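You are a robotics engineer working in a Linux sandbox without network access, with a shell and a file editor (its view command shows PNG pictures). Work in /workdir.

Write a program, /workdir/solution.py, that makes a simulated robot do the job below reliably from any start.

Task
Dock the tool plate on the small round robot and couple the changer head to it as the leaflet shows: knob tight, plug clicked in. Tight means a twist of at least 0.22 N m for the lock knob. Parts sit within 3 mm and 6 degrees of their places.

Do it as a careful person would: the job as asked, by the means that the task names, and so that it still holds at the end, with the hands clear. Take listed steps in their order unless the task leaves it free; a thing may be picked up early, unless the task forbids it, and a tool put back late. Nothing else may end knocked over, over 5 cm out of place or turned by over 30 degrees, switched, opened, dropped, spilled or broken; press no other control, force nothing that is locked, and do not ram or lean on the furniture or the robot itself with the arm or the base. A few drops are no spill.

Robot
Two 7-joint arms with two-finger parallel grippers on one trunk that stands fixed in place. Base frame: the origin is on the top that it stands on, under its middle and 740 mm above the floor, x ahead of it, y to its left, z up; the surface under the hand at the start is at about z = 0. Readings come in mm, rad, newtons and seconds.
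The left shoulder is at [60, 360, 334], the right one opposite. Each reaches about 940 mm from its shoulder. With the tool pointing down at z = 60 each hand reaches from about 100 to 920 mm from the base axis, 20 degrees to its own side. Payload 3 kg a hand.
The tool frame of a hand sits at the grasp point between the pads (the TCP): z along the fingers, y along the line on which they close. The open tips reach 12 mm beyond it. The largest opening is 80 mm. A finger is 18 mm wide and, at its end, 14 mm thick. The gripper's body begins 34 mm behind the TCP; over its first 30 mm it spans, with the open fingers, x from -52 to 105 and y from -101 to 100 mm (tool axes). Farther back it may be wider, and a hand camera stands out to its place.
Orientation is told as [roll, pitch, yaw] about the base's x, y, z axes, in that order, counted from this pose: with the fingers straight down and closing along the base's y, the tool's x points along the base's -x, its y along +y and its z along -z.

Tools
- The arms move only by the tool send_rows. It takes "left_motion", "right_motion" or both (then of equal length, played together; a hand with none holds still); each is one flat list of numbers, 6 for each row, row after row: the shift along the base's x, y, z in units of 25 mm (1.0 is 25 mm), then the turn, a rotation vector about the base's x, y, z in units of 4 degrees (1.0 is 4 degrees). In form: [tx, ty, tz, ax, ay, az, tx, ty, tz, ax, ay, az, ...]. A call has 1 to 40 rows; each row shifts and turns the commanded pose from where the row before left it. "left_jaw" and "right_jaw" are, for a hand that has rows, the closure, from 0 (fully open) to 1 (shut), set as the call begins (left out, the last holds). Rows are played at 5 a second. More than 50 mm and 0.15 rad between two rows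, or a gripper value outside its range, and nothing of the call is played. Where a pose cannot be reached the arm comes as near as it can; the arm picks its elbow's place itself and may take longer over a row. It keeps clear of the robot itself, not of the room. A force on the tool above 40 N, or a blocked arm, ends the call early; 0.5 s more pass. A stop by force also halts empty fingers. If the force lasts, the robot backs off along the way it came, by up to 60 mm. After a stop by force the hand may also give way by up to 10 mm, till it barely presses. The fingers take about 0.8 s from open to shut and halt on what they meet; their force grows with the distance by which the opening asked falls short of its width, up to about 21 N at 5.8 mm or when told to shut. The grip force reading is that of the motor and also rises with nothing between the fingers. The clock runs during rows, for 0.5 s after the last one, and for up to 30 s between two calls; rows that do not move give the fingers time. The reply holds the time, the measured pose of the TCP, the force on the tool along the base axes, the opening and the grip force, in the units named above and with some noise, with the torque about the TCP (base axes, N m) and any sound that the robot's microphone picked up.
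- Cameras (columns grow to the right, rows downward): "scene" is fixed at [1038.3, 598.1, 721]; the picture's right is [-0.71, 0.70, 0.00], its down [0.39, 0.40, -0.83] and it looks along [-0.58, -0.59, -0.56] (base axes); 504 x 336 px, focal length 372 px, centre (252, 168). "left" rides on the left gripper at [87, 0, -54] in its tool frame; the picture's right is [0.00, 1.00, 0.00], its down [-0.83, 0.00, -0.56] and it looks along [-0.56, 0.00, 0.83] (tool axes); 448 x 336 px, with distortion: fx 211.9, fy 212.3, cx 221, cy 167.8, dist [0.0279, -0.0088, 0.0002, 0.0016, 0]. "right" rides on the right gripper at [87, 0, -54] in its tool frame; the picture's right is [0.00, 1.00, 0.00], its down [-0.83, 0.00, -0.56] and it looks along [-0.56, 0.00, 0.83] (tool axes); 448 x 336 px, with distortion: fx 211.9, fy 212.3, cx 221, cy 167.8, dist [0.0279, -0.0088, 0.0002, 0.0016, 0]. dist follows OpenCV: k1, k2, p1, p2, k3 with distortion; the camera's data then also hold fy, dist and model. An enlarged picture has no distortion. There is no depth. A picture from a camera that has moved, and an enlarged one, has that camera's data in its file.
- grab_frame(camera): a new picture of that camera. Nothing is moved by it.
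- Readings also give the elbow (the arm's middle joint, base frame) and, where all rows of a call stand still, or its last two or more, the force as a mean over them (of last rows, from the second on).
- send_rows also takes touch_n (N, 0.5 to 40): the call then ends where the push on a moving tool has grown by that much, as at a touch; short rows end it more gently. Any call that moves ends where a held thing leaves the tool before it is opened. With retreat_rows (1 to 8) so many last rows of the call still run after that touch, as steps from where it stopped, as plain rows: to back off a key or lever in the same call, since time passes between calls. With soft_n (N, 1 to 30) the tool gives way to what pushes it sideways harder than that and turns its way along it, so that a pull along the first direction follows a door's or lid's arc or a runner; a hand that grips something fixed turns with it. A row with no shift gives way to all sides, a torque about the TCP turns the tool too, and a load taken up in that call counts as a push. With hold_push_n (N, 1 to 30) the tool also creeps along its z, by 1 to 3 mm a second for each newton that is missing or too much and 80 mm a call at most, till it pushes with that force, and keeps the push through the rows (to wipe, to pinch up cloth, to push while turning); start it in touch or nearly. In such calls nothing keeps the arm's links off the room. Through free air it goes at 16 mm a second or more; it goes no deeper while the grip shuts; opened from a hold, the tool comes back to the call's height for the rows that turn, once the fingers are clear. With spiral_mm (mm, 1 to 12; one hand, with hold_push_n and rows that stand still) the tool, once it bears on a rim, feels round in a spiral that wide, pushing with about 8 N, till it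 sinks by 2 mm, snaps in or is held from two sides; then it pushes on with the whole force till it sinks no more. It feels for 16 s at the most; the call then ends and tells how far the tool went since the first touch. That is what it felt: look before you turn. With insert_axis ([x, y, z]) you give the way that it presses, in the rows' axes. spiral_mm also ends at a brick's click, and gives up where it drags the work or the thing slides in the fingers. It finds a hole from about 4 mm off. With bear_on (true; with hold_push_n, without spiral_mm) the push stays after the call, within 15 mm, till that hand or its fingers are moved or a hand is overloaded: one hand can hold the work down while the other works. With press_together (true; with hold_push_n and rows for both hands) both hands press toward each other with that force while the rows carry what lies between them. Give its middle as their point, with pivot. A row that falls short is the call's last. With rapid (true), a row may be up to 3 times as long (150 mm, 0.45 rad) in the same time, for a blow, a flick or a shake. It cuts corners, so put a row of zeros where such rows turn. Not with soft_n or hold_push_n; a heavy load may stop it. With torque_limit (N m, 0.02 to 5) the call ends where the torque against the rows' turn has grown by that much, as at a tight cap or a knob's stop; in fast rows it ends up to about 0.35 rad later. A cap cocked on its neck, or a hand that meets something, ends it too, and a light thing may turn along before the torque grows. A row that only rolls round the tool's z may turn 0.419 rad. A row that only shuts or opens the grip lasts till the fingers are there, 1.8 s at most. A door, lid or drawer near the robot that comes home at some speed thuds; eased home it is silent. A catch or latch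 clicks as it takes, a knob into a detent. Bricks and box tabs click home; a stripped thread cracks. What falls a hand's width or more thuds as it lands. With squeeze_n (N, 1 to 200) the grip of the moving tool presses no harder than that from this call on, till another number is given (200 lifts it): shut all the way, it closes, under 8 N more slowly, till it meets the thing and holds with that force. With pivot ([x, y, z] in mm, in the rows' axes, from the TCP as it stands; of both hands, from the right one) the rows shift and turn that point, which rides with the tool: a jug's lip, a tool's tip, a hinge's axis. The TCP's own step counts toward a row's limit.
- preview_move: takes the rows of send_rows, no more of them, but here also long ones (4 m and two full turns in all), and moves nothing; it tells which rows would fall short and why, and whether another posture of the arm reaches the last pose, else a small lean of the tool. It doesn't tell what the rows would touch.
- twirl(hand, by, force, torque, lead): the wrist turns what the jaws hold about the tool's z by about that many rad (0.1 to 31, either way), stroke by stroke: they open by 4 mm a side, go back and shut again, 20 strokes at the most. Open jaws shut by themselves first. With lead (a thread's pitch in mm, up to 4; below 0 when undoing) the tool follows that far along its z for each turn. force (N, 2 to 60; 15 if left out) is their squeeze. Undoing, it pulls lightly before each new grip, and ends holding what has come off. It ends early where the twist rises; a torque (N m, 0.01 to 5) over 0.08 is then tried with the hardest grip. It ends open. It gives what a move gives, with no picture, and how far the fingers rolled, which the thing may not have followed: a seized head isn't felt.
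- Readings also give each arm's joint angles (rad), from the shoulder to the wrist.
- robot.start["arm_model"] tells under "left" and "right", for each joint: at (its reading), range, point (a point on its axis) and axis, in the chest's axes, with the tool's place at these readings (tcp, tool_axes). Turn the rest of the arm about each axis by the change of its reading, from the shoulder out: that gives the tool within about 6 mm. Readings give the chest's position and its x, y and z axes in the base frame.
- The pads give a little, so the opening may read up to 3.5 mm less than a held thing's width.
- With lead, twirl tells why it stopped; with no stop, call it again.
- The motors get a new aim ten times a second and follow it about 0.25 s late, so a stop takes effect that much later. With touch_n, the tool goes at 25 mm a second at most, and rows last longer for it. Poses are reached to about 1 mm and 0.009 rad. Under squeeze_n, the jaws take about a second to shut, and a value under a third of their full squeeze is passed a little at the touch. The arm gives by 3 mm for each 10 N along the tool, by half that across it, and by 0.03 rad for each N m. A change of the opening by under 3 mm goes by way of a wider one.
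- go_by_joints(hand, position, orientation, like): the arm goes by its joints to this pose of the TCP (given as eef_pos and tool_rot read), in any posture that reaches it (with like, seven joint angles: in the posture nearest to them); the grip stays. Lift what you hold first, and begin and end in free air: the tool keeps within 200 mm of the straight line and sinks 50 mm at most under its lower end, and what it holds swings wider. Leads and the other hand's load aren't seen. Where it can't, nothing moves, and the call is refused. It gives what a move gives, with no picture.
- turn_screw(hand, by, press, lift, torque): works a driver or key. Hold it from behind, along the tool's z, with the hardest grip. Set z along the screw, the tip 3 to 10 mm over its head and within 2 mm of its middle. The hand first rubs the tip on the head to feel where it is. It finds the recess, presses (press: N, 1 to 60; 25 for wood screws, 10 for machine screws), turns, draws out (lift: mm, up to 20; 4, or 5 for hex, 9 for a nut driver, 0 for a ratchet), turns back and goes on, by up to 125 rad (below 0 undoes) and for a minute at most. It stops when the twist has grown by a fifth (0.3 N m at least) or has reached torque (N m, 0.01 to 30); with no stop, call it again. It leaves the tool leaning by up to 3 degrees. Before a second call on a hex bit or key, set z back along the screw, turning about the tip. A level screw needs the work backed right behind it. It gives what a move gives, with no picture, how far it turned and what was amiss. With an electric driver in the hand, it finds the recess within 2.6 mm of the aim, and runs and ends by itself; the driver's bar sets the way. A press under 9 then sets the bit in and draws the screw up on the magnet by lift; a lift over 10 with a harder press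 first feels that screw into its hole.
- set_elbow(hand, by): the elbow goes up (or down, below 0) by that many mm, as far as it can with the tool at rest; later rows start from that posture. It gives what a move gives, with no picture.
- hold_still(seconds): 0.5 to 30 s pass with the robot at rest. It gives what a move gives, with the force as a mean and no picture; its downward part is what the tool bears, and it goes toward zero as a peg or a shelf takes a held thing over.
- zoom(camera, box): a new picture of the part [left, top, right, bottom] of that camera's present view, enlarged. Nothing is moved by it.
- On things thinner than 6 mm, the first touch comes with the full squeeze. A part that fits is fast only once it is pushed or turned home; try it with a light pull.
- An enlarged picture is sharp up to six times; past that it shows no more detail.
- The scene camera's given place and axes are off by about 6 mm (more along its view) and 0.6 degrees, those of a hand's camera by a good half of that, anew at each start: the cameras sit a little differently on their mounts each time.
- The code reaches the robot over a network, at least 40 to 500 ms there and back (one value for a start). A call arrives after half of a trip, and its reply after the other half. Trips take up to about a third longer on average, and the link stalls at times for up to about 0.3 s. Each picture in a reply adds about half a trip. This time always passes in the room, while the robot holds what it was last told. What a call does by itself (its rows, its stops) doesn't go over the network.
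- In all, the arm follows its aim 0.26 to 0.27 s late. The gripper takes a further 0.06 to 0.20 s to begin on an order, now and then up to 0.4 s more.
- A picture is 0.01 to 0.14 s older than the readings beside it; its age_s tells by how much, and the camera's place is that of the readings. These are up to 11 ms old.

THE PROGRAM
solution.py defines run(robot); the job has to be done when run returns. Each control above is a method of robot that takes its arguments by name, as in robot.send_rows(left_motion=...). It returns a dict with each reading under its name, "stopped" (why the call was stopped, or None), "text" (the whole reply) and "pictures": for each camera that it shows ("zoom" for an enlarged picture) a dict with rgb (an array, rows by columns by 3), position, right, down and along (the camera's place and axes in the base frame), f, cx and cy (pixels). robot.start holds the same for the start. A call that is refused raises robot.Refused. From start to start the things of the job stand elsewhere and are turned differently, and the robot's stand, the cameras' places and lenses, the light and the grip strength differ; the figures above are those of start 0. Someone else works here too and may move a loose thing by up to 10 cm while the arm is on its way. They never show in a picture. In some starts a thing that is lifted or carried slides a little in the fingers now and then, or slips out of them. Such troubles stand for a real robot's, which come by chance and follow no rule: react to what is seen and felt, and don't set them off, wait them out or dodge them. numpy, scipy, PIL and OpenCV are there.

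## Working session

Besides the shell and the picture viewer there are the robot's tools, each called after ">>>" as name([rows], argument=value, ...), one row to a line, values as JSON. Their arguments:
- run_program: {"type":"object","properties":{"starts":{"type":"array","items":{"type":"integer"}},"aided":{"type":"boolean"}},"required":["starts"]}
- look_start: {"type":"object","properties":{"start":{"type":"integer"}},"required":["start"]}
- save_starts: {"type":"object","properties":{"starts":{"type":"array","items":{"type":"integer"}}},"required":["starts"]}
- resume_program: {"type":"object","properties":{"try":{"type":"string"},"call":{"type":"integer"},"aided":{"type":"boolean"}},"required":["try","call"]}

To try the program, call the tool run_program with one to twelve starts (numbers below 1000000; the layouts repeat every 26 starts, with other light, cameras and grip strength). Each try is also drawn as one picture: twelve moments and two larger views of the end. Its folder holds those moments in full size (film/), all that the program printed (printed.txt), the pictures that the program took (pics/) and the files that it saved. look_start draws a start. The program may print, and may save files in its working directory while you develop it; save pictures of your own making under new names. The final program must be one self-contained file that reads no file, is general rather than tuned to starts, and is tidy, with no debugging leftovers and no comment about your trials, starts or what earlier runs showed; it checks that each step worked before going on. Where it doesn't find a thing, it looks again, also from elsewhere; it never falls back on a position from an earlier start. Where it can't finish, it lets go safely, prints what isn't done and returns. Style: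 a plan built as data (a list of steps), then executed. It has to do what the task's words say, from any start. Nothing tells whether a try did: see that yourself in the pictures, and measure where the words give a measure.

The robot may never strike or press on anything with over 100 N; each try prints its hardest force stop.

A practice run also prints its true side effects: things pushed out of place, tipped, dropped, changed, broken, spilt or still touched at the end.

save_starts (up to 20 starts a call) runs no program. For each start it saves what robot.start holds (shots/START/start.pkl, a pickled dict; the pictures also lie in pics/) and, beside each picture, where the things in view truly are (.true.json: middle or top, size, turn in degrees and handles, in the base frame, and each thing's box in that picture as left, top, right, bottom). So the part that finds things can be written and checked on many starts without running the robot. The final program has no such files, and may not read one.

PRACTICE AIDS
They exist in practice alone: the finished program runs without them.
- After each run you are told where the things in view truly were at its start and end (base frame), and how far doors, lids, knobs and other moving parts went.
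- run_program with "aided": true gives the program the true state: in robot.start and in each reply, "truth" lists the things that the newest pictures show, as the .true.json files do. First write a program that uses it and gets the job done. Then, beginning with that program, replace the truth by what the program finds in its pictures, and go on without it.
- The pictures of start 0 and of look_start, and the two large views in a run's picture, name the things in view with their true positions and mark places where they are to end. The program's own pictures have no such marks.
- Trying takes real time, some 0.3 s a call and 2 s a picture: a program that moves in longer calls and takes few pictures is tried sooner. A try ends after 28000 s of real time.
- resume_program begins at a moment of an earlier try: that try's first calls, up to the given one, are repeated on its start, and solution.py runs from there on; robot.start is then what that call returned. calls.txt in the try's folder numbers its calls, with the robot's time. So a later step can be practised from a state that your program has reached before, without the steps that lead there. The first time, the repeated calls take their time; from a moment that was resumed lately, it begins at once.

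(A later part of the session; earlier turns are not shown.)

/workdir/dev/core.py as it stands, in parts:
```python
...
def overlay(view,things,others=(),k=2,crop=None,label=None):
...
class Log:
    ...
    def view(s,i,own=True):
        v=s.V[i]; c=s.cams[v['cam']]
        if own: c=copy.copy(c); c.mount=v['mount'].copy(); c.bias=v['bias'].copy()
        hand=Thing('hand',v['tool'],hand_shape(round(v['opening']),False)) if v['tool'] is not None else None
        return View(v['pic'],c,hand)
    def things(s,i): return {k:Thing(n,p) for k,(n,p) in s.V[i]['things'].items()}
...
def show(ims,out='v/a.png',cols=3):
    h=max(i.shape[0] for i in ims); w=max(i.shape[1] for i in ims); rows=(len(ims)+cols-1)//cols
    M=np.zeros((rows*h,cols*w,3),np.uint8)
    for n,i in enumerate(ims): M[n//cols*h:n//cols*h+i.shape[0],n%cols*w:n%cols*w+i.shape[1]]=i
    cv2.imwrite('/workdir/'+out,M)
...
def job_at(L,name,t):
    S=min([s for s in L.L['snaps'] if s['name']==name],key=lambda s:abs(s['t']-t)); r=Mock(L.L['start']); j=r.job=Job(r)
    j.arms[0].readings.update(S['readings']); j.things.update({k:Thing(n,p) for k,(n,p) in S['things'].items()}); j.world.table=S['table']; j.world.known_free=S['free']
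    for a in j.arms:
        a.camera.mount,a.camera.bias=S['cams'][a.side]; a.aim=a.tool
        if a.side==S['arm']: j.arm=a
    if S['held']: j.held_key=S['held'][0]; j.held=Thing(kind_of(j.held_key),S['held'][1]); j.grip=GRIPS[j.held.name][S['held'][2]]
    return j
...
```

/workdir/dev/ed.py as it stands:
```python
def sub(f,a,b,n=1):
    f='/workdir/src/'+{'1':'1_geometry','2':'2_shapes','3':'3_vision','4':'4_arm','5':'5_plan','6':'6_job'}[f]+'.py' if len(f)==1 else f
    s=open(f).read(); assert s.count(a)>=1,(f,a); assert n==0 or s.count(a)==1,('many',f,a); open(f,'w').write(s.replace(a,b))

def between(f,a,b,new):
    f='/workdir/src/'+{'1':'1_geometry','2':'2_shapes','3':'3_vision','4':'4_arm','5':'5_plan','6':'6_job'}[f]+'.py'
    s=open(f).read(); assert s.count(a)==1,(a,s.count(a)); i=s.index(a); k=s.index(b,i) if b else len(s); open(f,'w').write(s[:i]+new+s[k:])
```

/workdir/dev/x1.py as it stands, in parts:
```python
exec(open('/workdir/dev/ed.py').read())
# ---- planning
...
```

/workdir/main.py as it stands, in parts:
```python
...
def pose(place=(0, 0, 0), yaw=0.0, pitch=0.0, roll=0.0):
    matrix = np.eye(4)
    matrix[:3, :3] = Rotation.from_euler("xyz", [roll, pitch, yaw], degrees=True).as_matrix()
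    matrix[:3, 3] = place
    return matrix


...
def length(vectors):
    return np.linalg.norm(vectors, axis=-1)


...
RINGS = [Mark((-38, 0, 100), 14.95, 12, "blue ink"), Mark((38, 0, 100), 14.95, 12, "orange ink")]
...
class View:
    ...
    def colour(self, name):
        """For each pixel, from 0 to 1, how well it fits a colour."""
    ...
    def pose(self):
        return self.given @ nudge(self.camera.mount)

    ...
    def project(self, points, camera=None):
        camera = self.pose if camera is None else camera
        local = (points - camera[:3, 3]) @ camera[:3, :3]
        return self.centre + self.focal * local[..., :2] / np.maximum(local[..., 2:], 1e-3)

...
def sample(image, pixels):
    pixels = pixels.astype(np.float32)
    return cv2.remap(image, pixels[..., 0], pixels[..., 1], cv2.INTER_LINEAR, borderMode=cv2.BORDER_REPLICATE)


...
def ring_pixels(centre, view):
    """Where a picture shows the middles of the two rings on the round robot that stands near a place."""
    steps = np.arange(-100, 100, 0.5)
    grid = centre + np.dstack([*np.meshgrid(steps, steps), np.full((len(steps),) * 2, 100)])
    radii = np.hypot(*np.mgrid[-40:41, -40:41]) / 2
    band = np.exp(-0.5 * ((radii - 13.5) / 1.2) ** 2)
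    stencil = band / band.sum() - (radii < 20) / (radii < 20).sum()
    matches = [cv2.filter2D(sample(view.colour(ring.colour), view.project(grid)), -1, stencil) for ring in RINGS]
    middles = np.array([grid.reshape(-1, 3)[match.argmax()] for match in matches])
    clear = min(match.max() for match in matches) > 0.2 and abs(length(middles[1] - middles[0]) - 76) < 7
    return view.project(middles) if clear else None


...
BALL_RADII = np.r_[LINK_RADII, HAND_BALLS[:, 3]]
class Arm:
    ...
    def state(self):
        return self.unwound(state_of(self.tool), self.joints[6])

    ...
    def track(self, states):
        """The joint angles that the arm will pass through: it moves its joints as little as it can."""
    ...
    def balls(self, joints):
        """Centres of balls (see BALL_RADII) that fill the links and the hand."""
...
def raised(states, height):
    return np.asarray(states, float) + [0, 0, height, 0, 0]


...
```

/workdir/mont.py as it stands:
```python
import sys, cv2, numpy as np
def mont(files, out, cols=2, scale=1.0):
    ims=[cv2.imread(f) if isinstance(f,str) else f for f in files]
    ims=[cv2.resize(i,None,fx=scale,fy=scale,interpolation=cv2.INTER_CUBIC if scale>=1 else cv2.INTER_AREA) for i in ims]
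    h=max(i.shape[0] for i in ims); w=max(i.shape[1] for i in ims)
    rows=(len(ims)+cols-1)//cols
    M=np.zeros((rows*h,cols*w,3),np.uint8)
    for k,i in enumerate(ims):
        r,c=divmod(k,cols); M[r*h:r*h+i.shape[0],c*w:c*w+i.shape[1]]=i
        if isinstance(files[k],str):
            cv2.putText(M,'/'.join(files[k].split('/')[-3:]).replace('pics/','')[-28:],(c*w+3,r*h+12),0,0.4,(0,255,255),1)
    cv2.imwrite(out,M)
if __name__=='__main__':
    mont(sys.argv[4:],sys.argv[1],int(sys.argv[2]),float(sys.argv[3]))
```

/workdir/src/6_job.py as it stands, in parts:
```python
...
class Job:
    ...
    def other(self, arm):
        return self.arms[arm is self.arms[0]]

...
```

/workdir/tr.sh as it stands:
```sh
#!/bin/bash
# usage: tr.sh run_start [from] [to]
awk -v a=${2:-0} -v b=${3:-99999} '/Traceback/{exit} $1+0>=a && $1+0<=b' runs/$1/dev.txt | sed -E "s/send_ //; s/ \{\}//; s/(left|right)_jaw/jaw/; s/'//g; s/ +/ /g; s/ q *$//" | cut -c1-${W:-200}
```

>>> run_program(starts=[26,29,31,33,34,36,38,40,43,44,45,30], aided=true)

```text
start 26: the program ran to its end; ended at 587 s after 282 calls; force stops 0; side effects: none; picture: runs/014_start26/film.png
truly, at the start (base frame, mm): blue rest post middle [593.0, -148.0, 25.0], turned 31.0 degrees; orange rest post middle [674.0, 76.0, 25.0], turned -37.0 degrees; oval tool plate middle [169.0, 127.0, 27.0], turned 38.0 degrees; guide pin middle [820.0, -92.0, 18.0], turned -58.0 degrees; guide pin middle [481.0, -268.0, 18.0], turned 168.0 degrees; changer head middle [157.0, -74.0, 13.0], turned -146.0 degrees; lock knob middle [576.0, 35.0, 9.0], turned -46.0 degrees; code plug middle [620.0, 140.0, 22.0], turned -117.0 degrees; leaflet middle [736.0, -381.0, 133.0], turned -172.0 degrees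; small round robot middle [400.0, -80.0, 50.0], turned -180.0 degrees; peg holder middle [670.0, -60.0, 9.0], turned -180.0 degrees
truly, at the end (base frame, mm): blue rest post middle [438.0, -80.0, 113.0], turned 170.0 degrees; orange rest post middle [362.0, -80.0, 113.0], turned -27.0 degrees; oval tool plate middle [400.0, -80.0, 151.0], turned -180.0 degrees; guide pin middle [420.0, -95.0, 146.0], turned -89.0 degrees; guide pin middle [380.0, -95.0, 146.0], turned 136.0 degrees; changer head middle [402.0, -79.0, 153.0], turned 180.0 degrees; lock knob middle [400.0, -80.0, 175.0], turned -44.0 degrees; code plug middle [336.0, -79.0, 178.0], turned 137.0 degrees; small round robot middle [400.0, -80.0, 50.0], turned 180.0 degrees; peg holder middle [670.0, -60.0, 9.0], turned -180.0 degrees
blue post: done
orange post: done
plate: done
pin 1: done
pin 2: done
head: done
knob: done
plug: done
The job is done.
real 1153 s cpu 80 s from 19:20:13

start 29: the program ran to its end; ended at 683 s after 375 calls; force stops 0; side effects: none; picture: runs/014_start29/film.png
truly, at the start (base frame, mm): blue rest post middle [689.0, 96.0, 25.0], turned -78.0 degrees; orange rest post middle [754.0, -186.0, 25.0], turned -28.0 degrees; oval tool plate middle [507.0, 152.0, 27.0], turned -153.0 degrees; guide pin middle [757.0, -137.0, 18.0], turned -165.0 degrees; guide pin middle [776.0, 49.0, 18.0], turned -31.0 degrees; changer head middle [269.0, -46.0, 13.0], turned 54.0 degrees; lock knob middle [672.0, -208.0, 9.0], turned 147.0 degrees; code plug middle [620.0, 123.0, 22.0], turned -131.0 degrees; small round robot middle [500.0, -80.0, 50.0], turned -180.0 degrees; leaflet middle [741.0, -386.0, 133.0], turned -173.0 degrees; peg holder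 middle [770.0, -60.0, 9.0], turned -180.0 degrees
truly, at the end (base frame, mm): blue rest post middle [538.0, -80.0, 113.0], turned 29.0 degrees; orange rest post middle [462.0, -80.0, 113.0], turned 102.0 degrees; oval tool plate middle [500.0, -80.0, 151.0], turned -179.0 degrees; guide pin middle [480.0, -95.0, 146.0], turned 168.0 degrees; guide pin middle [520.0, -95.0, 146.0], turned 75.0 degrees; changer head middle [501.0, -80.0, 153.0], turned -179.0 degrees; lock knob middle [500.0, -80.0, 175.0], turned 56.0 degrees; code plug middle [435.0, -81.0, 178.0], turned -117.0 degrees; small round robot middle [500.0, -80.0, 50.0], turned 180.0 degrees; leaflet middle [741.0, -386.0, 133.0], turned -173.0 degrees
survey: too few pictures show the rings
survey: too few pictures show the rings
blue post: done
orange post: done
plate: done
pin 1: done
pin 2: done
head: done
knob: done
plug: done
The job is done.
real 1282 s cpu 116 s from 19:19:51

start 31: the program ran to its end; ended at 709 s after 342 calls; force stops 0; side effects: none; picture: runs/014_start31/film.png
truly, at the start (base frame, mm): blue rest post middle [480.0, 115.0, 25.0], turned -114.0 degrees; orange rest post middle [819.0, -84.0, 25.0], turned 143.0 degrees; oval tool plate middle [272.0, 153.0, 27.0], turned 113.0 degrees; guide pin middle [572.0, -221.0, 18.0], turned -150.0 degrees; guide pin middle [527.0, 216.0, 18.0], turned 31.0 degrees; changer head middle [116.0, -112.0, 13.0], turned -97.0 degrees; lock knob middle [425.0, 141.0, 9.0], turned -116.0 degrees; code plug middle [682.0, -143.0, 22.0], turned -178.0 degrees; peg holder middle [670.0, -60.0, 9.0], turned -180.0 degrees; small round robot middle [400.0, -80.0, 50.0], turned -180.0 degrees; leaflet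 middle [579.0, -347.0, 133.0], turned -179.0 degrees
truly, at the end (base frame, mm): blue rest post middle [438.0, -80.0, 113.0], turned -124.0 degrees; orange rest post middle [362.0, -80.0, 113.0], turned -73.0 degrees; oval tool plate middle [400.0, -80.0, 151.0], turned -179.0 degrees; guide pin middle [380.0, -95.0, 146.0], turned -11.0 degrees; guide pin middle [420.0, -94.0, 146.0], turned 58.0 degrees; changer head middle [402.0, -80.0, 153.0], turned -179.0 degrees; lock knob middle [400.0, -80.0, 175.0], turned -134.0 degrees; code plug middle [336.0, -81.0, 178.0], turned -177.0 degrees; small round robot middle [400.0, -80.0, 50.0], turned 180.0 degrees; peg holder middle [670.0, -60.0, 9.0], turned -180.0 degrees
blue post: done
orange post: done
plate: done
pin 1: done
pin 2: done
head: the head is not where it was
head: the head has left the fingers
head: the head has to be gripped anew
head: done
knob: done
plug: done
The job is done.
real 1297 s cpu 112 s from 19:19:52

start 33: the program ran to its end; ended at 605 s after 380 calls; force stops 0; side effects: none; picture: runs/014_start33/film.png
truly, at the start (base frame, mm): blue rest post middle [177.0, -196.0, 25.0], turned -54.0 degrees; orange rest post middle [406.0, 68.0, 25.0], turned 109.0 degrees; oval tool plate middle [269.0, -376.0, 27.0], turned 34.0 degrees; guide pin middle [45.0, -129.0, 18.0], turned 151.0 degrees; guide pin middle [76.0, 211.0, 18.0], turned -97.0 degrees; changer head middle [571.0, -189.0, 13.0], turned -152.0 degrees; lock knob middle [23.0, 197.0, 9.0], turned -23.0 degrees; code plug middle [99.0, -100.0, 22.0], turned 56.0 degrees; leaflet middle [476.0, 225.0, 133.0], turned -52.0 degrees; small round robot middle [339.0, -85.0, 50.0], turned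 -45.0 degrees
truly, at the end (base frame, mm): blue rest post middle [312.0, -58.0, 113.0], turned -159.0 degrees; oval tool plate middle [339.0, -85.0, 151.0], turned -45.0 degrees; changer head middle [338.0, -84.0, 153.0], turned -44.0 degrees; lock knob middle [23.0, 197.0, 9.0], turned -24.0 degrees; code plug middle [99.0, -100.0, 22.0], turned 56.0 degrees; small round robot middle [339.0, -85.0, 50.0], turned -45.0 degrees; leaflet middle [478.0, 227.0, 133.0], turned -52.0 degrees; peg holder middle [134.0, 92.0, 9.0], turned -45.0 degrees
blue post: done
orange post: done
plate: done
pin 1: the pin 1 has to be gripped anew
pin 1: done
pin 2: the pin 2 has to be gripped anew
pin 2: done
head: done
knob: no place to set the knob down
knob: no place to set the knob down
knob: no place to set the knob down
Not done: knob, plug
real 1562 s cpu 647 s from 19:19:50

start 34: the program ran to its end; ended at 600 s after 245 calls; force stops 0; side effects: none; picture: runs/014_start34/film.png
truly, at the start (base frame, mm): blue rest post middle [703.0, 49.0, 25.0], turned -175.0 degrees; orange rest post middle [652.0, 63.0, 25.0], turned -6.0 degrees; oval tool plate middle [155.0, -8.0, 27.0], turned -80.0 degrees; guide pin middle [607.0, 159.0, 18.0], turned 51.0 degrees; guide pin middle [585.0, -160.0, 18.0], turned -63.0 degrees; changer head middle [241.0, 162.0, 13.0], turned -32.0 degrees; lock knob middle [808.0, -144.0, 9.0], turned -52.0 degrees; code plug middle [515.0, 92.0, 22.0], turned 132.0 degrees; small round robot middle [400.0, -80.0, 50.0], turned -180.0 degrees; leaflet middle [645.0, -350.0, 133.0], turned 178.0 degrees; peg holder middle [670.0, -60.0, 9.0], turned -180.0 degrees
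truly, at the end (base frame, mm): blue rest post middle [438.0, -80.0, 113.0], turned -78.0 degrees; orange rest post middle [362.0, -80.0, 113.0], turned -20.0 degrees; oval tool plate middle [400.0, -80.0, 151.0], turned 180.0 degrees; guide pin middle [420.0, -95.0, 146.0], turned 123.0 degrees; guide pin middle [380.0, -95.0, 146.0], turned 11.0 degrees; changer head middle [402.0, -79.0, 153.0], turned 180.0 degrees; lock knob middle [400.0, -80.0, 175.0], turned 101.0 degrees; code plug middle [336.0, -79.0, 178.0], turned 131.0 degrees; small round robot middle [400.0, -80.0, 50.0], turned 180.0 degrees; leaflet middle [645.0, -350.0, 133.0], turned 178.0 degrees; peg holder middle [670.0, -60.0, 9.0], turned -180.0 degrees
blue post: done
orange post: done
plate: done
pin 1: done
pin 2: done
head: done
knob: done
plug: done
The job is done.
real 1131 s cpu 71 s from 19:20:38

start 36: the program ran to its end; ended at 600 s after 315 calls; force stops 0; side effects: none; picture: runs/014_start36/film.png
truly, at the start (base frame, mm): blue rest post middle [809.0, -159.0, 25.0], turned -92.0 degrees; orange rest post middle [757.0, -24.0, 25.0], turned 29.0 degrees; oval tool plate middle [345.0, 42.0, 27.0], turned -42.0 degrees; guide pin middle [910.0, -147.0, 18.0], turned -159.0 degrees; guide pin middle [642.0, 110.0, 18.0], turned 24.0 degrees; changer head middle [486.0, -262.0, 13.0], turned -3.0 degrees; lock knob middle [704.0, 124.0, 9.0], turned 133.0 degrees; code plug middle [818.0, 109.0, 22.0], turned -126.0 degrees; small round robot middle [600.0, -80.0, 50.0], turned -180.0 degrees; leaflet middle [843.0, -348.0, 133.0], turned 174.0 degrees
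truly, at the end (base frame, mm): blue rest post middle [638.0, -80.0, 113.0], turned 41.0 degrees; orange rest post middle [562.0, -80.0, 113.0], turned 119.0 degrees; oval tool plate middle [600.0, -81.0, 151.0], turned -180.0 degrees; guide pin middle [910.0, -147.0, 18.0], turned -159.0 degrees; guide pin middle [620.0, -96.0, 146.0], turned 95.0 degrees; changer head middle [486.0, -262.0, 13.0], turned -3.0 degrees; lock knob middle [704.0, 124.0, 9.0], turned 133.0 degrees; code plug middle [818.0, 109.0, 22.0], turned -126.0 degrees; small round robot middle [600.0, -80.0, 50.0], turned 180.0 degrees; leaflet middle [847.0, -351.0, 133.0], turned 174.0 degrees
blue post: done
orange post: the orange post stands too close to something for this grip
orange post: done
plate: the plate has left the fingers
plate: done
pin 1: the pin 1 does not sit in its place
pin 1: the pin 1 is out of reach
pin 1: the pin 1 is not where it was
pin 1: the pin 1 is out of reach
pin 1: the pin 1 is out of reach
pin 1: the pin 1 is out of reach
pin 1: the pin 1 is out of reach
pin 1: the pin 1 is out of reach
pin 1: the pin 1 is out of reach
pin 1: the pin 1 is out of reach
pin 1: the pin 1 is out of reach
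pin 1: the pin 1 is out of reach
Not done: pin 1, pin 2, head, knob, plug
real 1054 s cpu 318 s from 19:20:38

start 38: the program ran to its end; ended at 585 s after 266 calls; force stops 0; side effects: none; picture: runs/014_start38/film.png
truly, at the start (base frame, mm): blue rest post middle [773.0, 25.0, 25.0], turned -95.0 degrees; orange rest post middle [324.0, 113.0, 25.0], turned -154.0 degrees; oval tool plate middle [442.0, 170.0, 27.0], turned 70.0 degrees; guide pin middle [604.0, 62.0, 18.0], turned 66.0 degrees; guide pin middle [572.0, 23.0, 18.0], turned -123.0 degrees; changer head middle [151.0, -101.0, 13.0], turned -179.0 degrees; lock knob middle [267.0, 104.0, 9.0], turned 97.0 degrees; code plug middle [651.0, -148.0, 22.0], turned 69.0 degrees; small round robot middle [400.0, -80.0, 50.0], turned -180.0 degrees; peg holder middle [670.0, -60.0, 9.0], turned -180.0 degrees; leaflet middle [778.0, -338.0, 133.0], turned 163.0 degrees
truly, at the end (base frame, mm): blue rest post middle [438.0, -80.0, 113.0], turned -12.0 degrees; oval tool plate middle [401.0, -80.0, 151.0], turned 180.0 degrees; guide pin middle [381.0, -95.0, 146.0], turned 34.0 degrees; guide pin middle [421.0, -95.0, 146.0], turned -17.0 degrees; changer head middle [403.0, -79.0, 153.0], turned 180.0 degrees; lock knob middle [401.0, -80.0, 175.0], turned -174.0 degrees; code plug middle [337.0, -80.0, 178.0], turned 53.0 degrees; small round robot middle [400.0, -80.0, 50.0], turned 180.0 degrees; peg holder middle [670.0, -60.0, 9.0], turned -180.0 degrees
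blue post: done
orange post: done
plate: the plate is not where it was
plate: done
pin 1: done
pin 2: done
head: done
knob: done
plug: done
The job is done.
real 1162 s cpu 71 s from 19:20:37

start 40: the program ran to its end; ended at 750 s after 401 calls; force stops 0; side effects: none; picture: runs/014_start40/film.png
truly, at the start (base frame, mm): blue rest post middle [377.0, 295.0, 25.0], turned 43.0 degrees; orange rest post middle [592.0, 139.0, 25.0], turned 99.0 degrees; oval tool plate middle [206.0, -302.0, 27.0], turned 33.0 degrees; guide pin middle [493.0, 7.0, 18.0], turned -44.0 degrees; guide pin middle [320.0, 53.0, 18.0], turned -61.0 degrees; changer head middle [541.0, -344.0, 13.0], turned -11.0 degrees; lock knob middle [251.0, -42.0, 9.0], turned 116.0 degrees; code plug middle [559.0, 220.0, 22.0], turned 47.0 degrees; leaflet middle [744.0, 159.0, 133.0], turned -93.0 degrees; peg holder middle [410.0, 120.0, 9.0], turned -90.0 degrees; small round robot middle [430.0, -150.0, 50.0], turned -90.0 degrees
truly, at the end (base frame, mm): blue rest post middle [429.0, -112.0, 113.0], turned -55.0 degrees; orange rest post middle [430.0, -188.0, 113.0], turned 103.0 degrees; oval tool plate middle [430.0, -150.0, 151.0], turned -89.0 degrees; guide pin middle [445.0, -169.0, 146.0], turned -11.0 degrees; changer head middle [430.0, -147.0, 153.0], turned -89.0 degrees; lock knob middle [430.0, -150.0, 175.0], turned 178.0 degrees; code plug middle [431.0, -213.0, 178.0], turned 47.0 degrees; peg holder middle [410.0, 120.0, 9.0], turned -90.0 degrees; small round robot middle [430.0, -150.0, 50.0], turned -90.0 degrees; leaflet middle [752.0, 158.0, 133.0], turned -92.0 degrees
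blue post: the blue post has left the fingers
blue post: done
orange post: done
plate: done
pin 1: done
pin 2: done
head: done
knob: done
plug: done
The job is done.
real 1345 s cpu 116 s from 19:20:14

start 43: the program ran to its end; ended at 706 s after 310 calls; force stops 0; side effects: none; picture: runs/014_start43/film.png
truly, at the start (base frame, mm): blue rest post middle [624.0, 54.0, 25.0], turned 17.0 degrees; orange rest post middle [785.0, 29.0, 25.0], turned 55.0 degrees; oval tool plate middle [312.0, 203.0, 27.0], turned -8.0 degrees; guide pin middle [782.0, -222.0, 18.0], turned 0.0 degrees; guide pin middle [596.0, 96.0, 18.0], turned 73.0 degrees; changer head middle [208.0, -66.0, 13.0], turned -42.0 degrees; lock knob middle [554.0, 146.0, 9.0], turned -53.0 degrees; code plug middle [608.0, -95.0, 22.0], turned 14.0 degrees; small round robot middle [450.0, -80.0, 50.0], turned -180.0 degrees; leaflet middle [597.0, -383.0, 133.0], turned 178.0 degrees; peg holder middle [720.0, -60.0, 9.0], turned -180.0 degrees
truly, at the end (base frame, mm): blue rest post middle [488.0, -80.0, 113.0], turned 34.0 degrees; orange rest post middle [412.0, -80.0, 113.0], turned 34.0 degrees; oval tool plate middle [450.0, -81.0, 151.0], turned 180.0 degrees; guide pin middle [430.0, -95.0, 146.0], turned -13.0 degrees; guide pin middle [470.0, -96.0, 146.0], turned 88.0 degrees; changer head middle [452.0, -81.0, 153.0], turned 179.0 degrees; lock knob middle [450.0, -81.0, 175.0], turned -69.0 degrees; code plug middle [571.0, -211.0, 9.0], turned -18.0 degrees; leaflet middle [597.0, -383.0, 133.0], turned 178.0 degrees; small round robot middle [450.0, -80.0, 50.0], turned 180.0 degrees; peg holder middle [720.0, -60.0, 9.0], turned -180.0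 degrees
blue post: done
orange post: done
plate: done
pin 1: done
pin 2: done
head: done
knob: done
plug: the plug has left the fingers
plug: the plug is out of reach
plug: the plug is out of reach
plug: the plug is out of reach
plug: the plug is out of reach
plug: the plug is out of reach
plug: the plug is out of reach
plug: the plug is out of reach
plug: the plug is out of reach
plug: the plug is out of reach
plug: the plug is out of reach
plug: the plug is out of reach
Not done: plug
real 1293 s cpu 163 s from 19:19:52

start 44: the program ran to its end; ended at 626 s after 304 calls; force stops 0; side effects: none; picture: runs/014_start44/film.png
truly, at the start (base frame, mm): blue rest post middle [484.0, -12.0, 25.0], turned 79.0 degrees; orange rest post middle [477.0, 57.0, 25.0], turned -31.0 degrees; oval tool plate middle [297.0, -418.0, 27.0], turned 95.0 degrees; guide pin middle [447.0, 19.0, 18.0], turned 46.0 degrees; guide pin middle [258.0, -22.0, 18.0], turned 18.0 degrees; changer head middle [558.0, -415.0, 13.0], turned 88.0 degrees; lock knob middle [184.0, -26.0, 9.0], turned -102.0 degrees; code plug middle [239.0, 52.0, 22.0], turned 166.0 degrees; leaflet middle [626.0, -67.0, 133.0], turned -92.0 degrees; small round robot middle [380.0, -200.0, 50.0], turned -90.0 degrees; peg holder middle [360.0, 70.0, 9.0], turned -90.0 degrees
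truly, at the end (base frame, mm): blue rest post middle [380.0, -162.0, 113.0], turned -34.0 degrees; oval tool plate middle [379.0, -200.0, 151.0], turned -90.0 degrees; changer head middle [379.0, -198.0, 153.0], turned -90.0 degrees; lock knob middle [379.0, -200.0, 175.0], turned -55.0 degrees; code plug middle [379.0, -263.0, 178.0], turned -91.0 degrees; peg holder middle [360.0, 70.0, 9.0], turned -90.0 degrees; leaflet middle [626.0, -67.0, 133.0], turned -92.0 degrees; small round robot middle [380.0, -200.0, 50.0], turned -90.0 degrees
blue post: done
orange post: done
plate: the plate has left the fingers
plate: done
pin 1: done
pin 2: done
head: done
knob: done
plug: done
The job is done.
real 1182 s cpu 87 s from 19:20:13

start 45: the program ran to its end; ended at 549 s after 237 calls; force stops 0; side effects: none; picture: runs/014_start45/film.png
truly, at the start (base frame, mm): blue rest post middle [493.0, 38.0, 25.0], turned -92.0 degrees; orange rest post middle [338.0, 36.0, 25.0], turned -80.0 degrees; oval tool plate middle [339.0, -366.0, 27.0], turned 76.0 degrees; guide pin middle [273.0, -39.0, 18.0], turned 103.0 degrees; guide pin middle [288.0, 19.0, 18.0], turned 147.0 degrees; changer head middle [571.0, -404.0, 13.0], turned 94.0 degrees; lock knob middle [273.0, 84.0, 9.0], turned 81.0 degrees; code plug middle [482.0, 243.0, 22.0], turned 159.0 degrees; leaflet middle [718.0, 42.0, 133.0], turned -80.0 degrees; small round robot middle [430.0, -150.0, 50.0], turned -90.0 degrees; peg holder middle [410.0, 120.0, 9.0], turned -90.0 degrees
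truly, at the end (base frame, mm): blue rest post middle [430.0, -112.0, 113.0], turned -102.0 degrees; orange rest post middle [430.0, -188.0, 113.0], turned -79.0 degrees; oval tool plate middle [430.0, -151.0, 151.0], turned -90.0 degrees; changer head middle [430.0, -149.0, 153.0], turned -90.0 degrees; lock knob middle [430.0, -151.0, 175.0], turned 52.0 degrees; code plug middle [430.0, -214.0, 178.0], turned 174.0 degrees; peg holder middle [410.0, 120.0, 9.0], turned -90.0 degrees; small round robot middle [430.0, -150.0, 50.0], turned -90.0 degrees; leaflet middle [718.0, 42.0, 133.0], turned -80.0 degrees
blue post: done
orange post: done
plate: done
pin 1: done
pin 2: done
head: done
knob: done
plug: done
The job is done.
real 1130 s cpu 74 s from 19:20:11

start 30: the program ran to its end; ended at 593 s after 298 calls; force stops 0; side effects: none; picture: runs/014_start30/film.png
truly, at the start (base frame, mm): blue rest post middle [499.0, -17.0, 25.0], turned -69.0 degrees; orange rest post middle [173.0, -120.0, 25.0], turned 177.0 degrees; oval tool plate middle [320.0, -400.0, 27.0], turned -75.0 degrees; guide pin middle [252.0, 43.0, 18.0], turned 161.0 degrees; guide pin middle [490.0, 146.0, 18.0], turned 177.0 degrees; changer head middle [489.0, -487.0, 13.0], turned -37.0 degrees; lock knob middle [150.0, -192.0, 9.0], turned 64.0 degrees; code plug middle [440.0, 59.0, 22.0], turned 35.0 degrees; leaflet middle [669.0, -50.0, 133.0], turned -103.0 degrees; small round robot middle [380.0, -200.0, 50.0], turned -90.0 degrees; peg holder middle [360.0, 70.0, 9.0], turned -90.0 degrees
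truly, at the end (base frame, mm): blue rest post middle [381.0, -162.0, 113.0], turned -34.0 degrees; oval tool plate middle [380.0, -200.0, 151.0], turned -90.0 degrees; guide pin middle [395.0, -180.0, 146.0], turned -170.0 degrees; changer head middle [380.0, -198.0, 153.0], turned -91.0 degrees; lock knob middle [380.0, -200.0, 175.0], turned 76.0 degrees; code plug middle [379.0, -264.0, 178.0], turned 109.0 degrees; peg holder middle [360.0, 70.0, 9.0], turned -90.0 degrees; leaflet middle [669.0, -50.0, 133.0], turned -103.0 degrees; small round robot middle [380.0, -200.0, 50.0], turned -90.0 degrees
blue post: done
orange post: the orange post stops 16 mm short
orange post: the orange post stops 3 mm short
orange post: done
plate: done
pin 1: done
pin 2: done
head: the head has left the fingers
head: done
knob: done
plug: done
The job is done.
real 1180 s cpu 83 s from 19:20:35
```

```bash
cd /workdir; W=170 ./tr.sh 014_start29 0 175 | grep -E "calibrate|TROUBLE|pic|survey|=>" | head -50; cat > dev/a21.py <<'E'
exec(open('/workdir/dev/core.py').read())
L=Log('014_start29'); ims=[]
idx=[i for i,v in enumerate(L.V) if 'calibrate' in v['tag']][:12]; print(idx)
for i in idx:
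    v=L.view(i); c=L.things(i)['round robot'].pose[:3,3]*(1,1,0); ims.append(overlay(v,[],k=1,label='%d %s'%(i,ring_pixels(np.array([500,-80,0.]),v) is not None)))
show(ims,cols=4)
E
python3 dev/a21.py
```

```text
 0.0 pic 0 scene
 0.0 pic 1 left
 0.0 pic 2 right
 0.0 survey -89.99999999999999
 5.3 pic 3 right
 5.3 pic 4 right
 5.3 survey 0.0
 8.1 pic 5 right
 8.1 pic 6 right
 8.1 survey 90.00000000000001
 12.6 pic 7 right
 12.6 pic 8 right
 12.6 survey 180.0
 15.9 pic 9 right
 15.9 pic 10 right
 15.9 => note_leaflet leaflet@[749.2, -383.9, 0.0] y-172.6 t0.0 s226.85 cpu 14.8
 15.9 calibrate right
 32.7 pic 11 right
 34.6 pic 12 right
 36.8 pic 13 right
 40.4 pic 14 right
 44.0 pic 15 right
 44.0 => calibrate round robot@[500.1, -80.3, 0.0] y-179.6 t0.0 s0.95 mount [-3.86 1.21 -0.43 0.37 -0.26 -0.4 ] bias [0. 0. 0.] cpu 1.6
 44.0 calibrate left
 51.4 pic 16 left
 55.7 pic 17 left
 59.3 pic 18 left
 64.1 pic 19 left
 66.3 pic 20 left
 66.3 TROUBLE calibrate too few pictures show the rings
 66.3 TROUBLE prepare too few pictures show the rings
 66.3 pic 21 scene
 66.3 pic 22 left
 66.3 pic 23 right
 66.3 survey -90.0
 76.9 pic 24 right
 76.9 pic 25 right
 76.9 survey 0.0
 80.6 pic 26 right
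 80.6 pic 27 right
 80.6 survey 90.0
 84.9 pic 28 right
 84.9 pic 29 right
 84.9 survey 180.0
 91.4 pic 30 right
 91.4 pic 31 right
 91.4 => note_leaflet leaflet@[741.7, -386.6, 0.0] y-172.0 t0.0 s263.96 cpu 16.8
 91.4 calibrate right
 110.5 pic 32 right
 112.5 pic 33 right
[11, 12, 13, 14, 15, 16, 17, 18, 19, 20, 32, 33]
```

View /workdir/v/a.png

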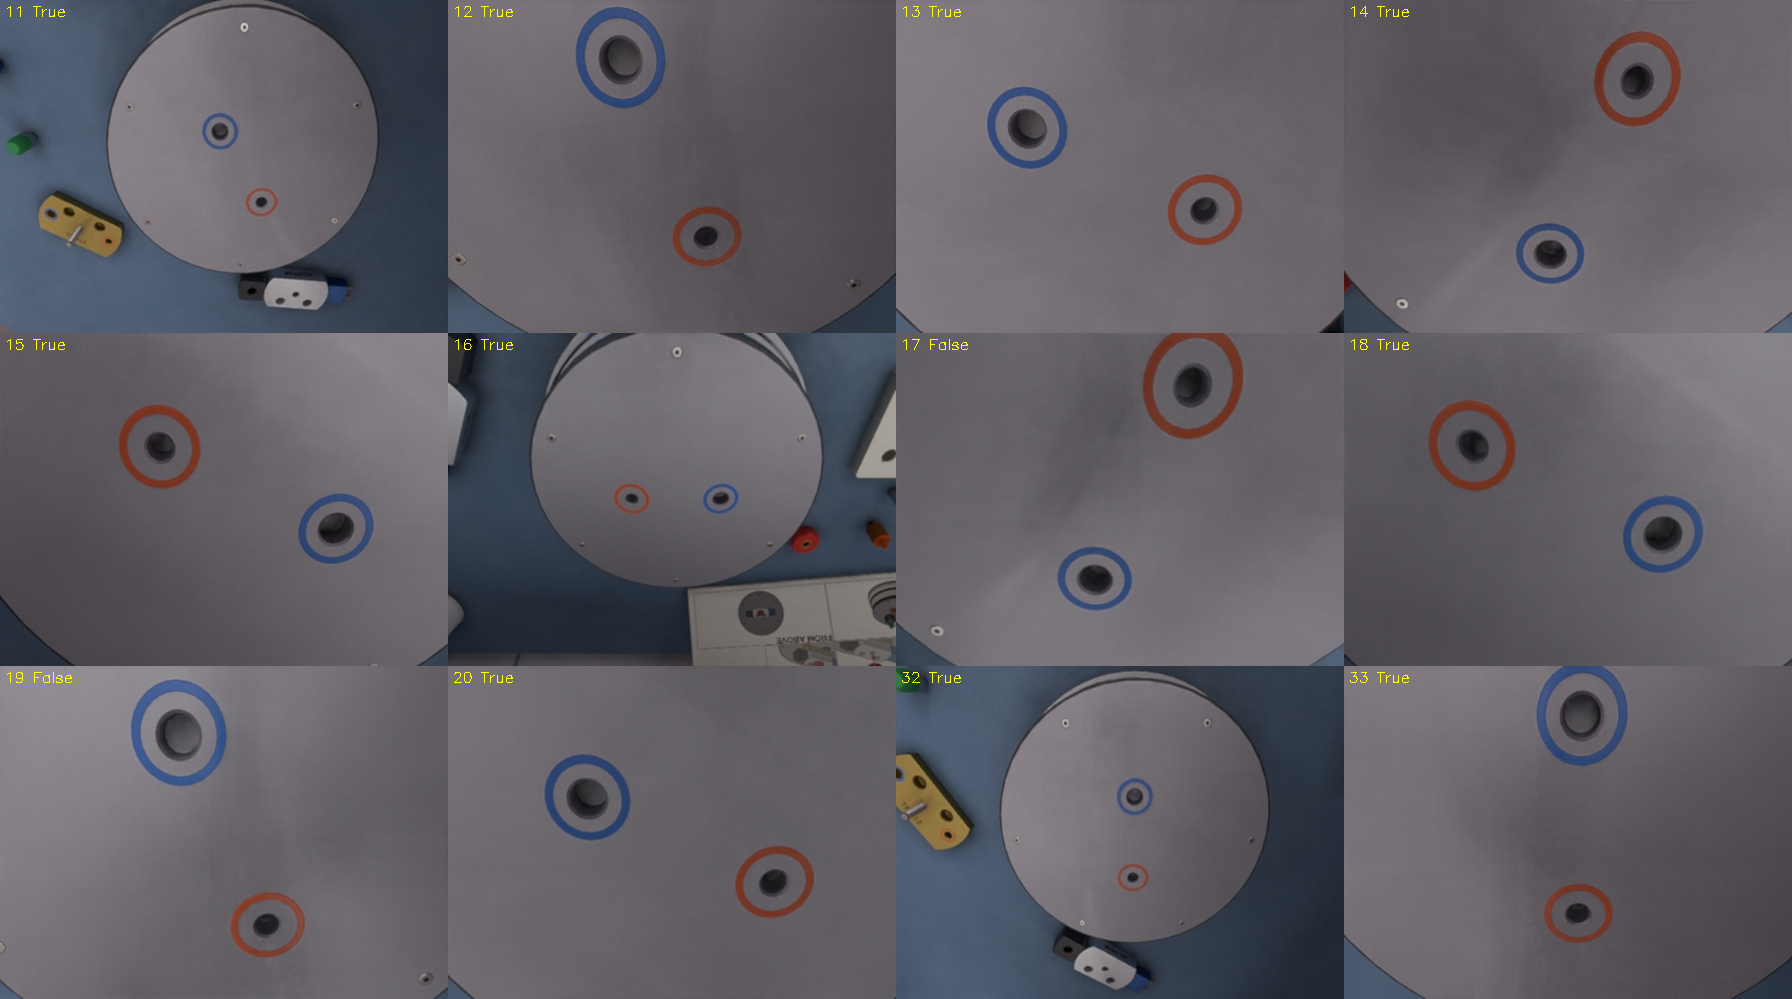

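```bash
cd /workdir && cat > dev/a21.py <<'E'
exec(open('/workdir/dev/core.py').read())
def rp(centre, view):
    steps = np.arange(-100, 100, 0.5)
    grid = centre + np.dstack([*np.meshgrid(steps, steps), np.full((len(steps),) * 2, 100)])
    radii = np.hypot(*np.mgrid[-40:41, -40:41]) / 2
    band = np.exp(-0.5 * ((radii - 13.5) / 1.2) ** 2)
    stencil = band / band.sum() - (radii < 20) / (radii < 20).sum()
    matches = [cv2.filter2D(sample(view.colour(ring.colour), view.project(grid)), -1, stencil) for ring in RINGS]
    middles = np.array([grid.reshape(-1, 3)[match.argmax()] for match in matches])
    return [round(float(m.max()),2) for m in matches],round(length(middles[1] - middles[0]),1)
import os
for run in sorted(os.listdir('runs')):
  if run[:3] in('013','014'):
    L=Log(run); idx=[i for i,v in enumerate(L.V) if 'calibrate' in v['tag']][:10]
    c=L.things(idx[-1])['round robot'].pose[:3,3]*(1,1,0)
    R=[rp(c,L.view(i)) for i in idx]
    print(run,'min match',min(min(r[0]) for r in R),'dist',min(r[1] for r in R),max(r[1] for r in R), R[5:] if run=='014_start29' else '')
E
python3 dev/a21.py
```

```text
013_start1 min match 0.47 dist 76.5 81.5 
013_start10 min match 0.41 dist 74.5 77.5 
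013_start11 min match 0.48 dist 75.5 79.0 
013_start13 min match 0.56 dist 73.5 76.0 
013_start14 min match 0.51 dist 71.5 75.0 
013_start15 min match 0.46 dist 73.0 76.5 
013_start16 min match 0.58 dist 74.0 76.0 
013_start2 min match 0.59 dist 74.5 79.0 
013_start4 min match 0.59 dist 76.0 77.5 
013_start6 min match 0.4 dist 76.5 81.0 
013_start7 min match 0.58 dist 76.0 78.8 
013_start9 min match 0.49 dist 76.0 79.0 
014_start26 min match 0.55 dist 73.0 76.0 
014_start29 min match 0.4 dist 75.5 83.0 [([0.56, 0.57], np.float64(79.5)), ([0.47, 0.4], np.float64(83.0)), ([0.56, 0.55], np.float64(81.0)), ([0.47, 0.47], np.float64(83.0)), ([0.56, 0.55], np.float64(81.0))]
014_start30 min match 0.59 dist 76.5 78.0 
014_start31 min match 0.45 dist 76.5 78.5 
014_start33 min match 0.48 dist 74.2 75.3 
014_start34 min match 0.58 dist 76.5 77.0 
014_start36 min match 0.57 dist 74.5 80.0 
014_start38 min match 0.59 dist 74.5 78.5 
014_start40 min match 0.56 dist 75.0 76.5 
014_start43 min match 0.54 dist 73.5 75.5 
014_start44 min match 0.44 dist 76.5 80.0 
014_start45 min match 0.57 dist 77.0 79.0 
```

```bash
cd /workdir && python3 - <<'E'
exec(open('/workdir/dev/ed.py').read())
sub('3','((radii - 13.5) / 1.2)','((radii - 13.5) / 1.5)')
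sub('3','> 0.2 and abs(length(middles[1] - middles[0]) - 76) < 7','> 0.17 and abs(length(middles[1] - middles[0]) - 76) < 15')
E
grep -E "=> approach|preview|park|set_down|fetch|pick|TROUBLE" runs/014_start33/dev.txt | awk '$1>230' | sed -E 's/ +/ /g' | cut -c1-200 | uniq -c | head -60
```

```text
      1  237.9 => fetch cpu 7.2
      1  237.9 park right 35
      1  237.9 park right 0
      1  240.0 preview: left hand would fall short: row 1, 2, 3, 4 (row 1: the arm would meet the other arm; short by 15.0 mm and 0.0 rad; another posture of the arm reaches the last pose)
      1  240.0 park right 35
      1  240.0 park right 0
      1  242.2 preview: left hand would fall short: row 1, 2, 3, 4 (row 1: the arm would meet the other arm; short by 16.0 mm and 0.0 rad; another posture of the arm reaches the last pose)
      1  242.2 park right 35
      1  242.2 park right 0
      1  244.2 preview: left hand would fall short: row 1, 2, 3, 4 (row 1: the arm would meet the other arm; short by 16.0 mm and 0.0 rad; another posture of the arm reaches the last pose)
      1  244.2 park right 35
      1  244.2 park right 0
      1  246.1 preview: left hand would fall short: row 1, 2, 3, 4 (row 1: the arm would meet the other arm; short by 16.0 mm and 0.0 rad; another posture of the arm reaches the last pose)
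      1  246.1 park right 35
      1  246.1 park right 0
      1  248.8 preview: left hand would fall short: row 1, 2, 3, 4 (row 1: the arm would meet the other arm; short by 17.0 mm and 0.0 rad; another posture of the arm reaches the last pose)
      1  248.8 park right 35
      1  248.8 park right 0
      1  251.2 preview: left hand would fall short: row 1, 2, 3, 4 (row 1: the arm would meet the other arm; short by 17.0 mm and 0.0 rad; another posture of the arm reaches the last pose)
      1  251.2 park right 35
      1  251.2 park right 0
      1  253.1 preview: left hand would fall short: row 1, 2, 3, 4 (row 1: the arm would meet the other arm; short by 17.0 mm and 0.0 rad; another posture of the arm reaches the last pose)
      1  253.1 park right 35
      1  253.1 park right 0
      1  254.9 preview: left hand would fall short: row 1, 2, 3, 4 (row 1: the arm would meet the other arm; short by 17.0 mm and 0.0 rad; another posture of the arm reaches the last pose)
      1  254.9 => approach NONE of 12 cpu 9.6
      1  254.9 set_down pin 1
      1  254.9 park right 35
      1  254.9 park right 0
      1  254.9 park right 35
      1  254.9 park right 0
      1  263.4 preview: left hand would fall short: row 14, 15, 16, 17, 18, 19, 20, 21, 22, 23, 24, 25, 26, 27, 28, 29, 30, 31, 32, 33, 34, 35, 36, 37, 38 (row 14: the arm would meet the other arm; short by 1
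      1  263.4 park right 35
      1  263.4 park right 0
      1  265.8 preview: left hand would fall short: row 13, 14, 15, 16, 17, 18, 19, 20, 21, 22, 23, 24, 25, 26, 29, 30, 31, 32, 33, 34, 35 (row 13: the arm would meet the other arm; short by 11.0 mm and 0.07 
      1  265.8 park right 35
      1  265.8 park right 0
      1  265.8 park right 35
      1  265.8 park right 0
      1  273.6 preview: left hand would fall short: row 8, 9, 10, 11, 12, 13, 14, 15, 16, 17, 18, 19, 20, 21, 22, 23, 24, 25, 26, 27, 28, 29, 30, 31, 32, 33, 34, 35, 36, 37 (row 8: the arm would meet the othe
      1  273.6 park right 35
      1  273.6 park right 0
      1  276.9 preview: left hand would fall short: row 8, 9, 10, 11, 12, 13, 14, 15, 16, 17, 18, 19, 20, 21, 22, 23, 24, 25, 26, 27, 28, 29, 30, 31, 32, 33, 34, 35, 36, 37, 38 (row 8: the arm would meet the 
      1  276.9 park right 35
      1  276.9 park right 0
      1  291.1 => approach left c8 [415.0, -365.0, 29.0, 45.0, 15.0] wNone dTrue cpu 15.1
      1  298.1 => set_down cpu 18.4
      1  298.1 TROUBLE line_up the pin 1 has to be gripped anew
      1  298.1 TROUBLE set_in the pin 1 has to be gripped anew
      1  298.1 fetch pin 1
      1  298.1 park left 35
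      1  311.4 => approach right c34 [415.0, -365.0, 28.0, -30.0, 5.0] w12 dTrue cpu 0.7
      1  311.4 pick pin 1 right c34 [415.0, -365.0, 28.0, -30.0, 5.0] w12 dTrue
      1  320.5 => fetch cpu 4.7
      1  326.2 => approach right c14 [336.0, -60.0, 157.0, 76.0, 5.0] wNone dTrue cpu 0.5
      1  335.8 fetch pin 2
      1  335.8 park left 35
      1  335.8 park left 0
      1  335.8 park left 35
      1  335.8 park left 0
```

```bash
cd /workdir && grep -E "=> approach|preview|park|set_down|fetch|pick|TROUBLE" runs/014_start33/dev.txt | awk '$1>335' | sed -E 's/ +/ /g; s/row ([0-9]+)(, [0-9]+)*/row \1/' | grep -v park | cut -c1-170 | cut -d' ' -f2- | awk '{k=$0; sub(/^[0-9.]+ /,"",k); if(k!=p)print; p=k}' | head -44; cat > dev/a22.py <<'E'
exec(open('/workdir/dev/core.py').read())
L=Log('014_start33'); j=job_at(L,'set_down',254.9); arm=j.arm; idle=j.other(arm); w=j.world
print(arm.state.round(),arm.joints,idle.joints)
for z in (0,10,20,30,60,100,150):
    b=arm.balls(arm.track([raised(arm.state,z)]))[0]; o=idle.balls(idle.joints)[0]
    g=length(b[:,None]-o[None])-BALL_RADII[:,None]-BALL_RADII; i=np.unravel_index(g.argmin(),g.shape)
    print(z,g.min().round(),i,(length(b-idle.shoulder)-BALL_RADII).min().round())
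E
python3 dev/a22.py
```

```text
335.8 fetch pin 2
341.5 preview: right hand would fall short: row 9 (row 9: the arm would meet the robot's body; short by 34.0 mm and 0.052 rad; no clear posture reaches the last pose fro
343.5 preview: right hand would fall short: row 9 (row 9: the arm would meet the other arm; short by 34.0 mm and 0.017 rad; no clear posture reaches the last pose from h
345.4 preview: right hand would fall short: row 9 (row 9: the arm would meet the other arm; short by 32.0 mm and 0.07 rad; no clear posture reaches the last pose from he
346.9 preview: right hand would fall short: row 9 (row 9: the arm would meet the other arm; short by 34.0 mm and 0.017 rad; another posture of the arm reaches the last p
346.9 => approach NONE of 29 cpu 4.7
353.6 => approach right c53 [76.0, 208.0, 29.0, 135.0, -15.0] w12 dTrue cpu 0.5
353.6 pick pin 2 right c53 [76.0, 208.0, 29.0, 135.0, -15.0] w12 dTrue
363.4 => fetch cpu 10.3
365.9 preview: right hand would fall short: row 2 (row 2: the arm would meet the other arm; short by 8.0 mm and 0.0 rad; another posture of the arm reaches the last pose
383.0 => approach NONE of 13 cpu 12.2
383.0 set_down pin 2
383.0 => approach NONE of 18 cpu 18.7
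413.9 preview: right hand would fall short: row 2 (row 2: the arm would meet the other arm; short by 8.0 mm and 0.0 rad; another posture of the arm reaches the last pose
439.6 => approach NONE of 15 cpu 29.8
439.6 => approach NONE of 17 cpu 14.4
470.4 => approach right c8 [340.0, -375.0, 30.0, 30.0, -15.0] wNone dTrue cpu 4.0
477.1 => set_down cpu 71.1
477.1 TROUBLE line_up the pin 2 has to be gripped anew
477.1 TROUBLE set_in the pin 2 has to be gripped anew
477.1 fetch pin 2
482.7 => approach right c35 [340.0, -375.0, 29.0, 15.0, 15.0] w12 dTrue cpu 0.2
482.7 pick pin 2 right c35 [340.0, -375.0, 29.0, 15.0, 15.0] w12 dTrue
495.9 => approach right c16 [365.0, -88.0, 157.0, 16.0, 15.0] wNone dTrue cpu 0.2
508.4 fetch head
512.4 => approach right c17 [570.0, -190.0, 16.0, 28.0, 0.0] w54 dTrue cpu 0.1
512.4 pick head right c17 [570.0, -190.0, 16.0, 28.0, 0.0] w54 dTrue
526.5 => approach right c16 [339.0, -86.0, 156.0, 136.0, -0.0] wNone dTrue cpu 0.2
540.5 fetch knob
554.7 => approach left c151 [24.0, 194.0, 18.0, -75.0, 43.0] w35 dFalse cpu 4.7
554.7 pick knob left c151 [24.0, 194.0, 18.0, -75.0, 43.0] w35 dFalse
562.9 set_down knob
562.9 => approach NONE of 2 cpu 10.2
562.9 => approach NONE of 1 cpu 5.1
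562.9 => approach NONE of 3 cpu 15.9
562.9 => approach NONE of 3 cpu 18.8
562.9 => approach NONE of 2 cpu 14.3
562.9 => approach NONE of 1 cpu 6.7
562.9 => approach NONE of 3 cpu 18.3
562.9 => approach NONE of 3 cpu 13.9
562.9 TROUBLE set_down no place to set the knob down
562.9 TROUBLE fetch no place to set the knob down
562.9 TROUBLE line_up no place to set the knob down
562.9 TROUBLE screw_on no place to set the knob down
[  46. -128.   83.  -45.   15.] [ 0.78   0.485  0.742  2.295 -0.244  0.689  0.918] [-1.562 -0.976  0.414  2.435  0.349  1.635  1.145]
0 -9.0 (np.int64(12), np.int64(3)) 133.0
10 -16.0 (np.int64(12), np.int64(3)) 133.0
20 -24.0 (np.int64(12), np.int64(3)) 134.0
30 -31.0 (np.int64(12), np.int64(3)) 136.0
60 -47.0 (np.int64(12), np.int64(3)) 142.0
100 -69.0 (np.int64(12), np.int64(4)) 147.0
150 -77.0 (np.int64(12), np.int64(4)) 134.0
```

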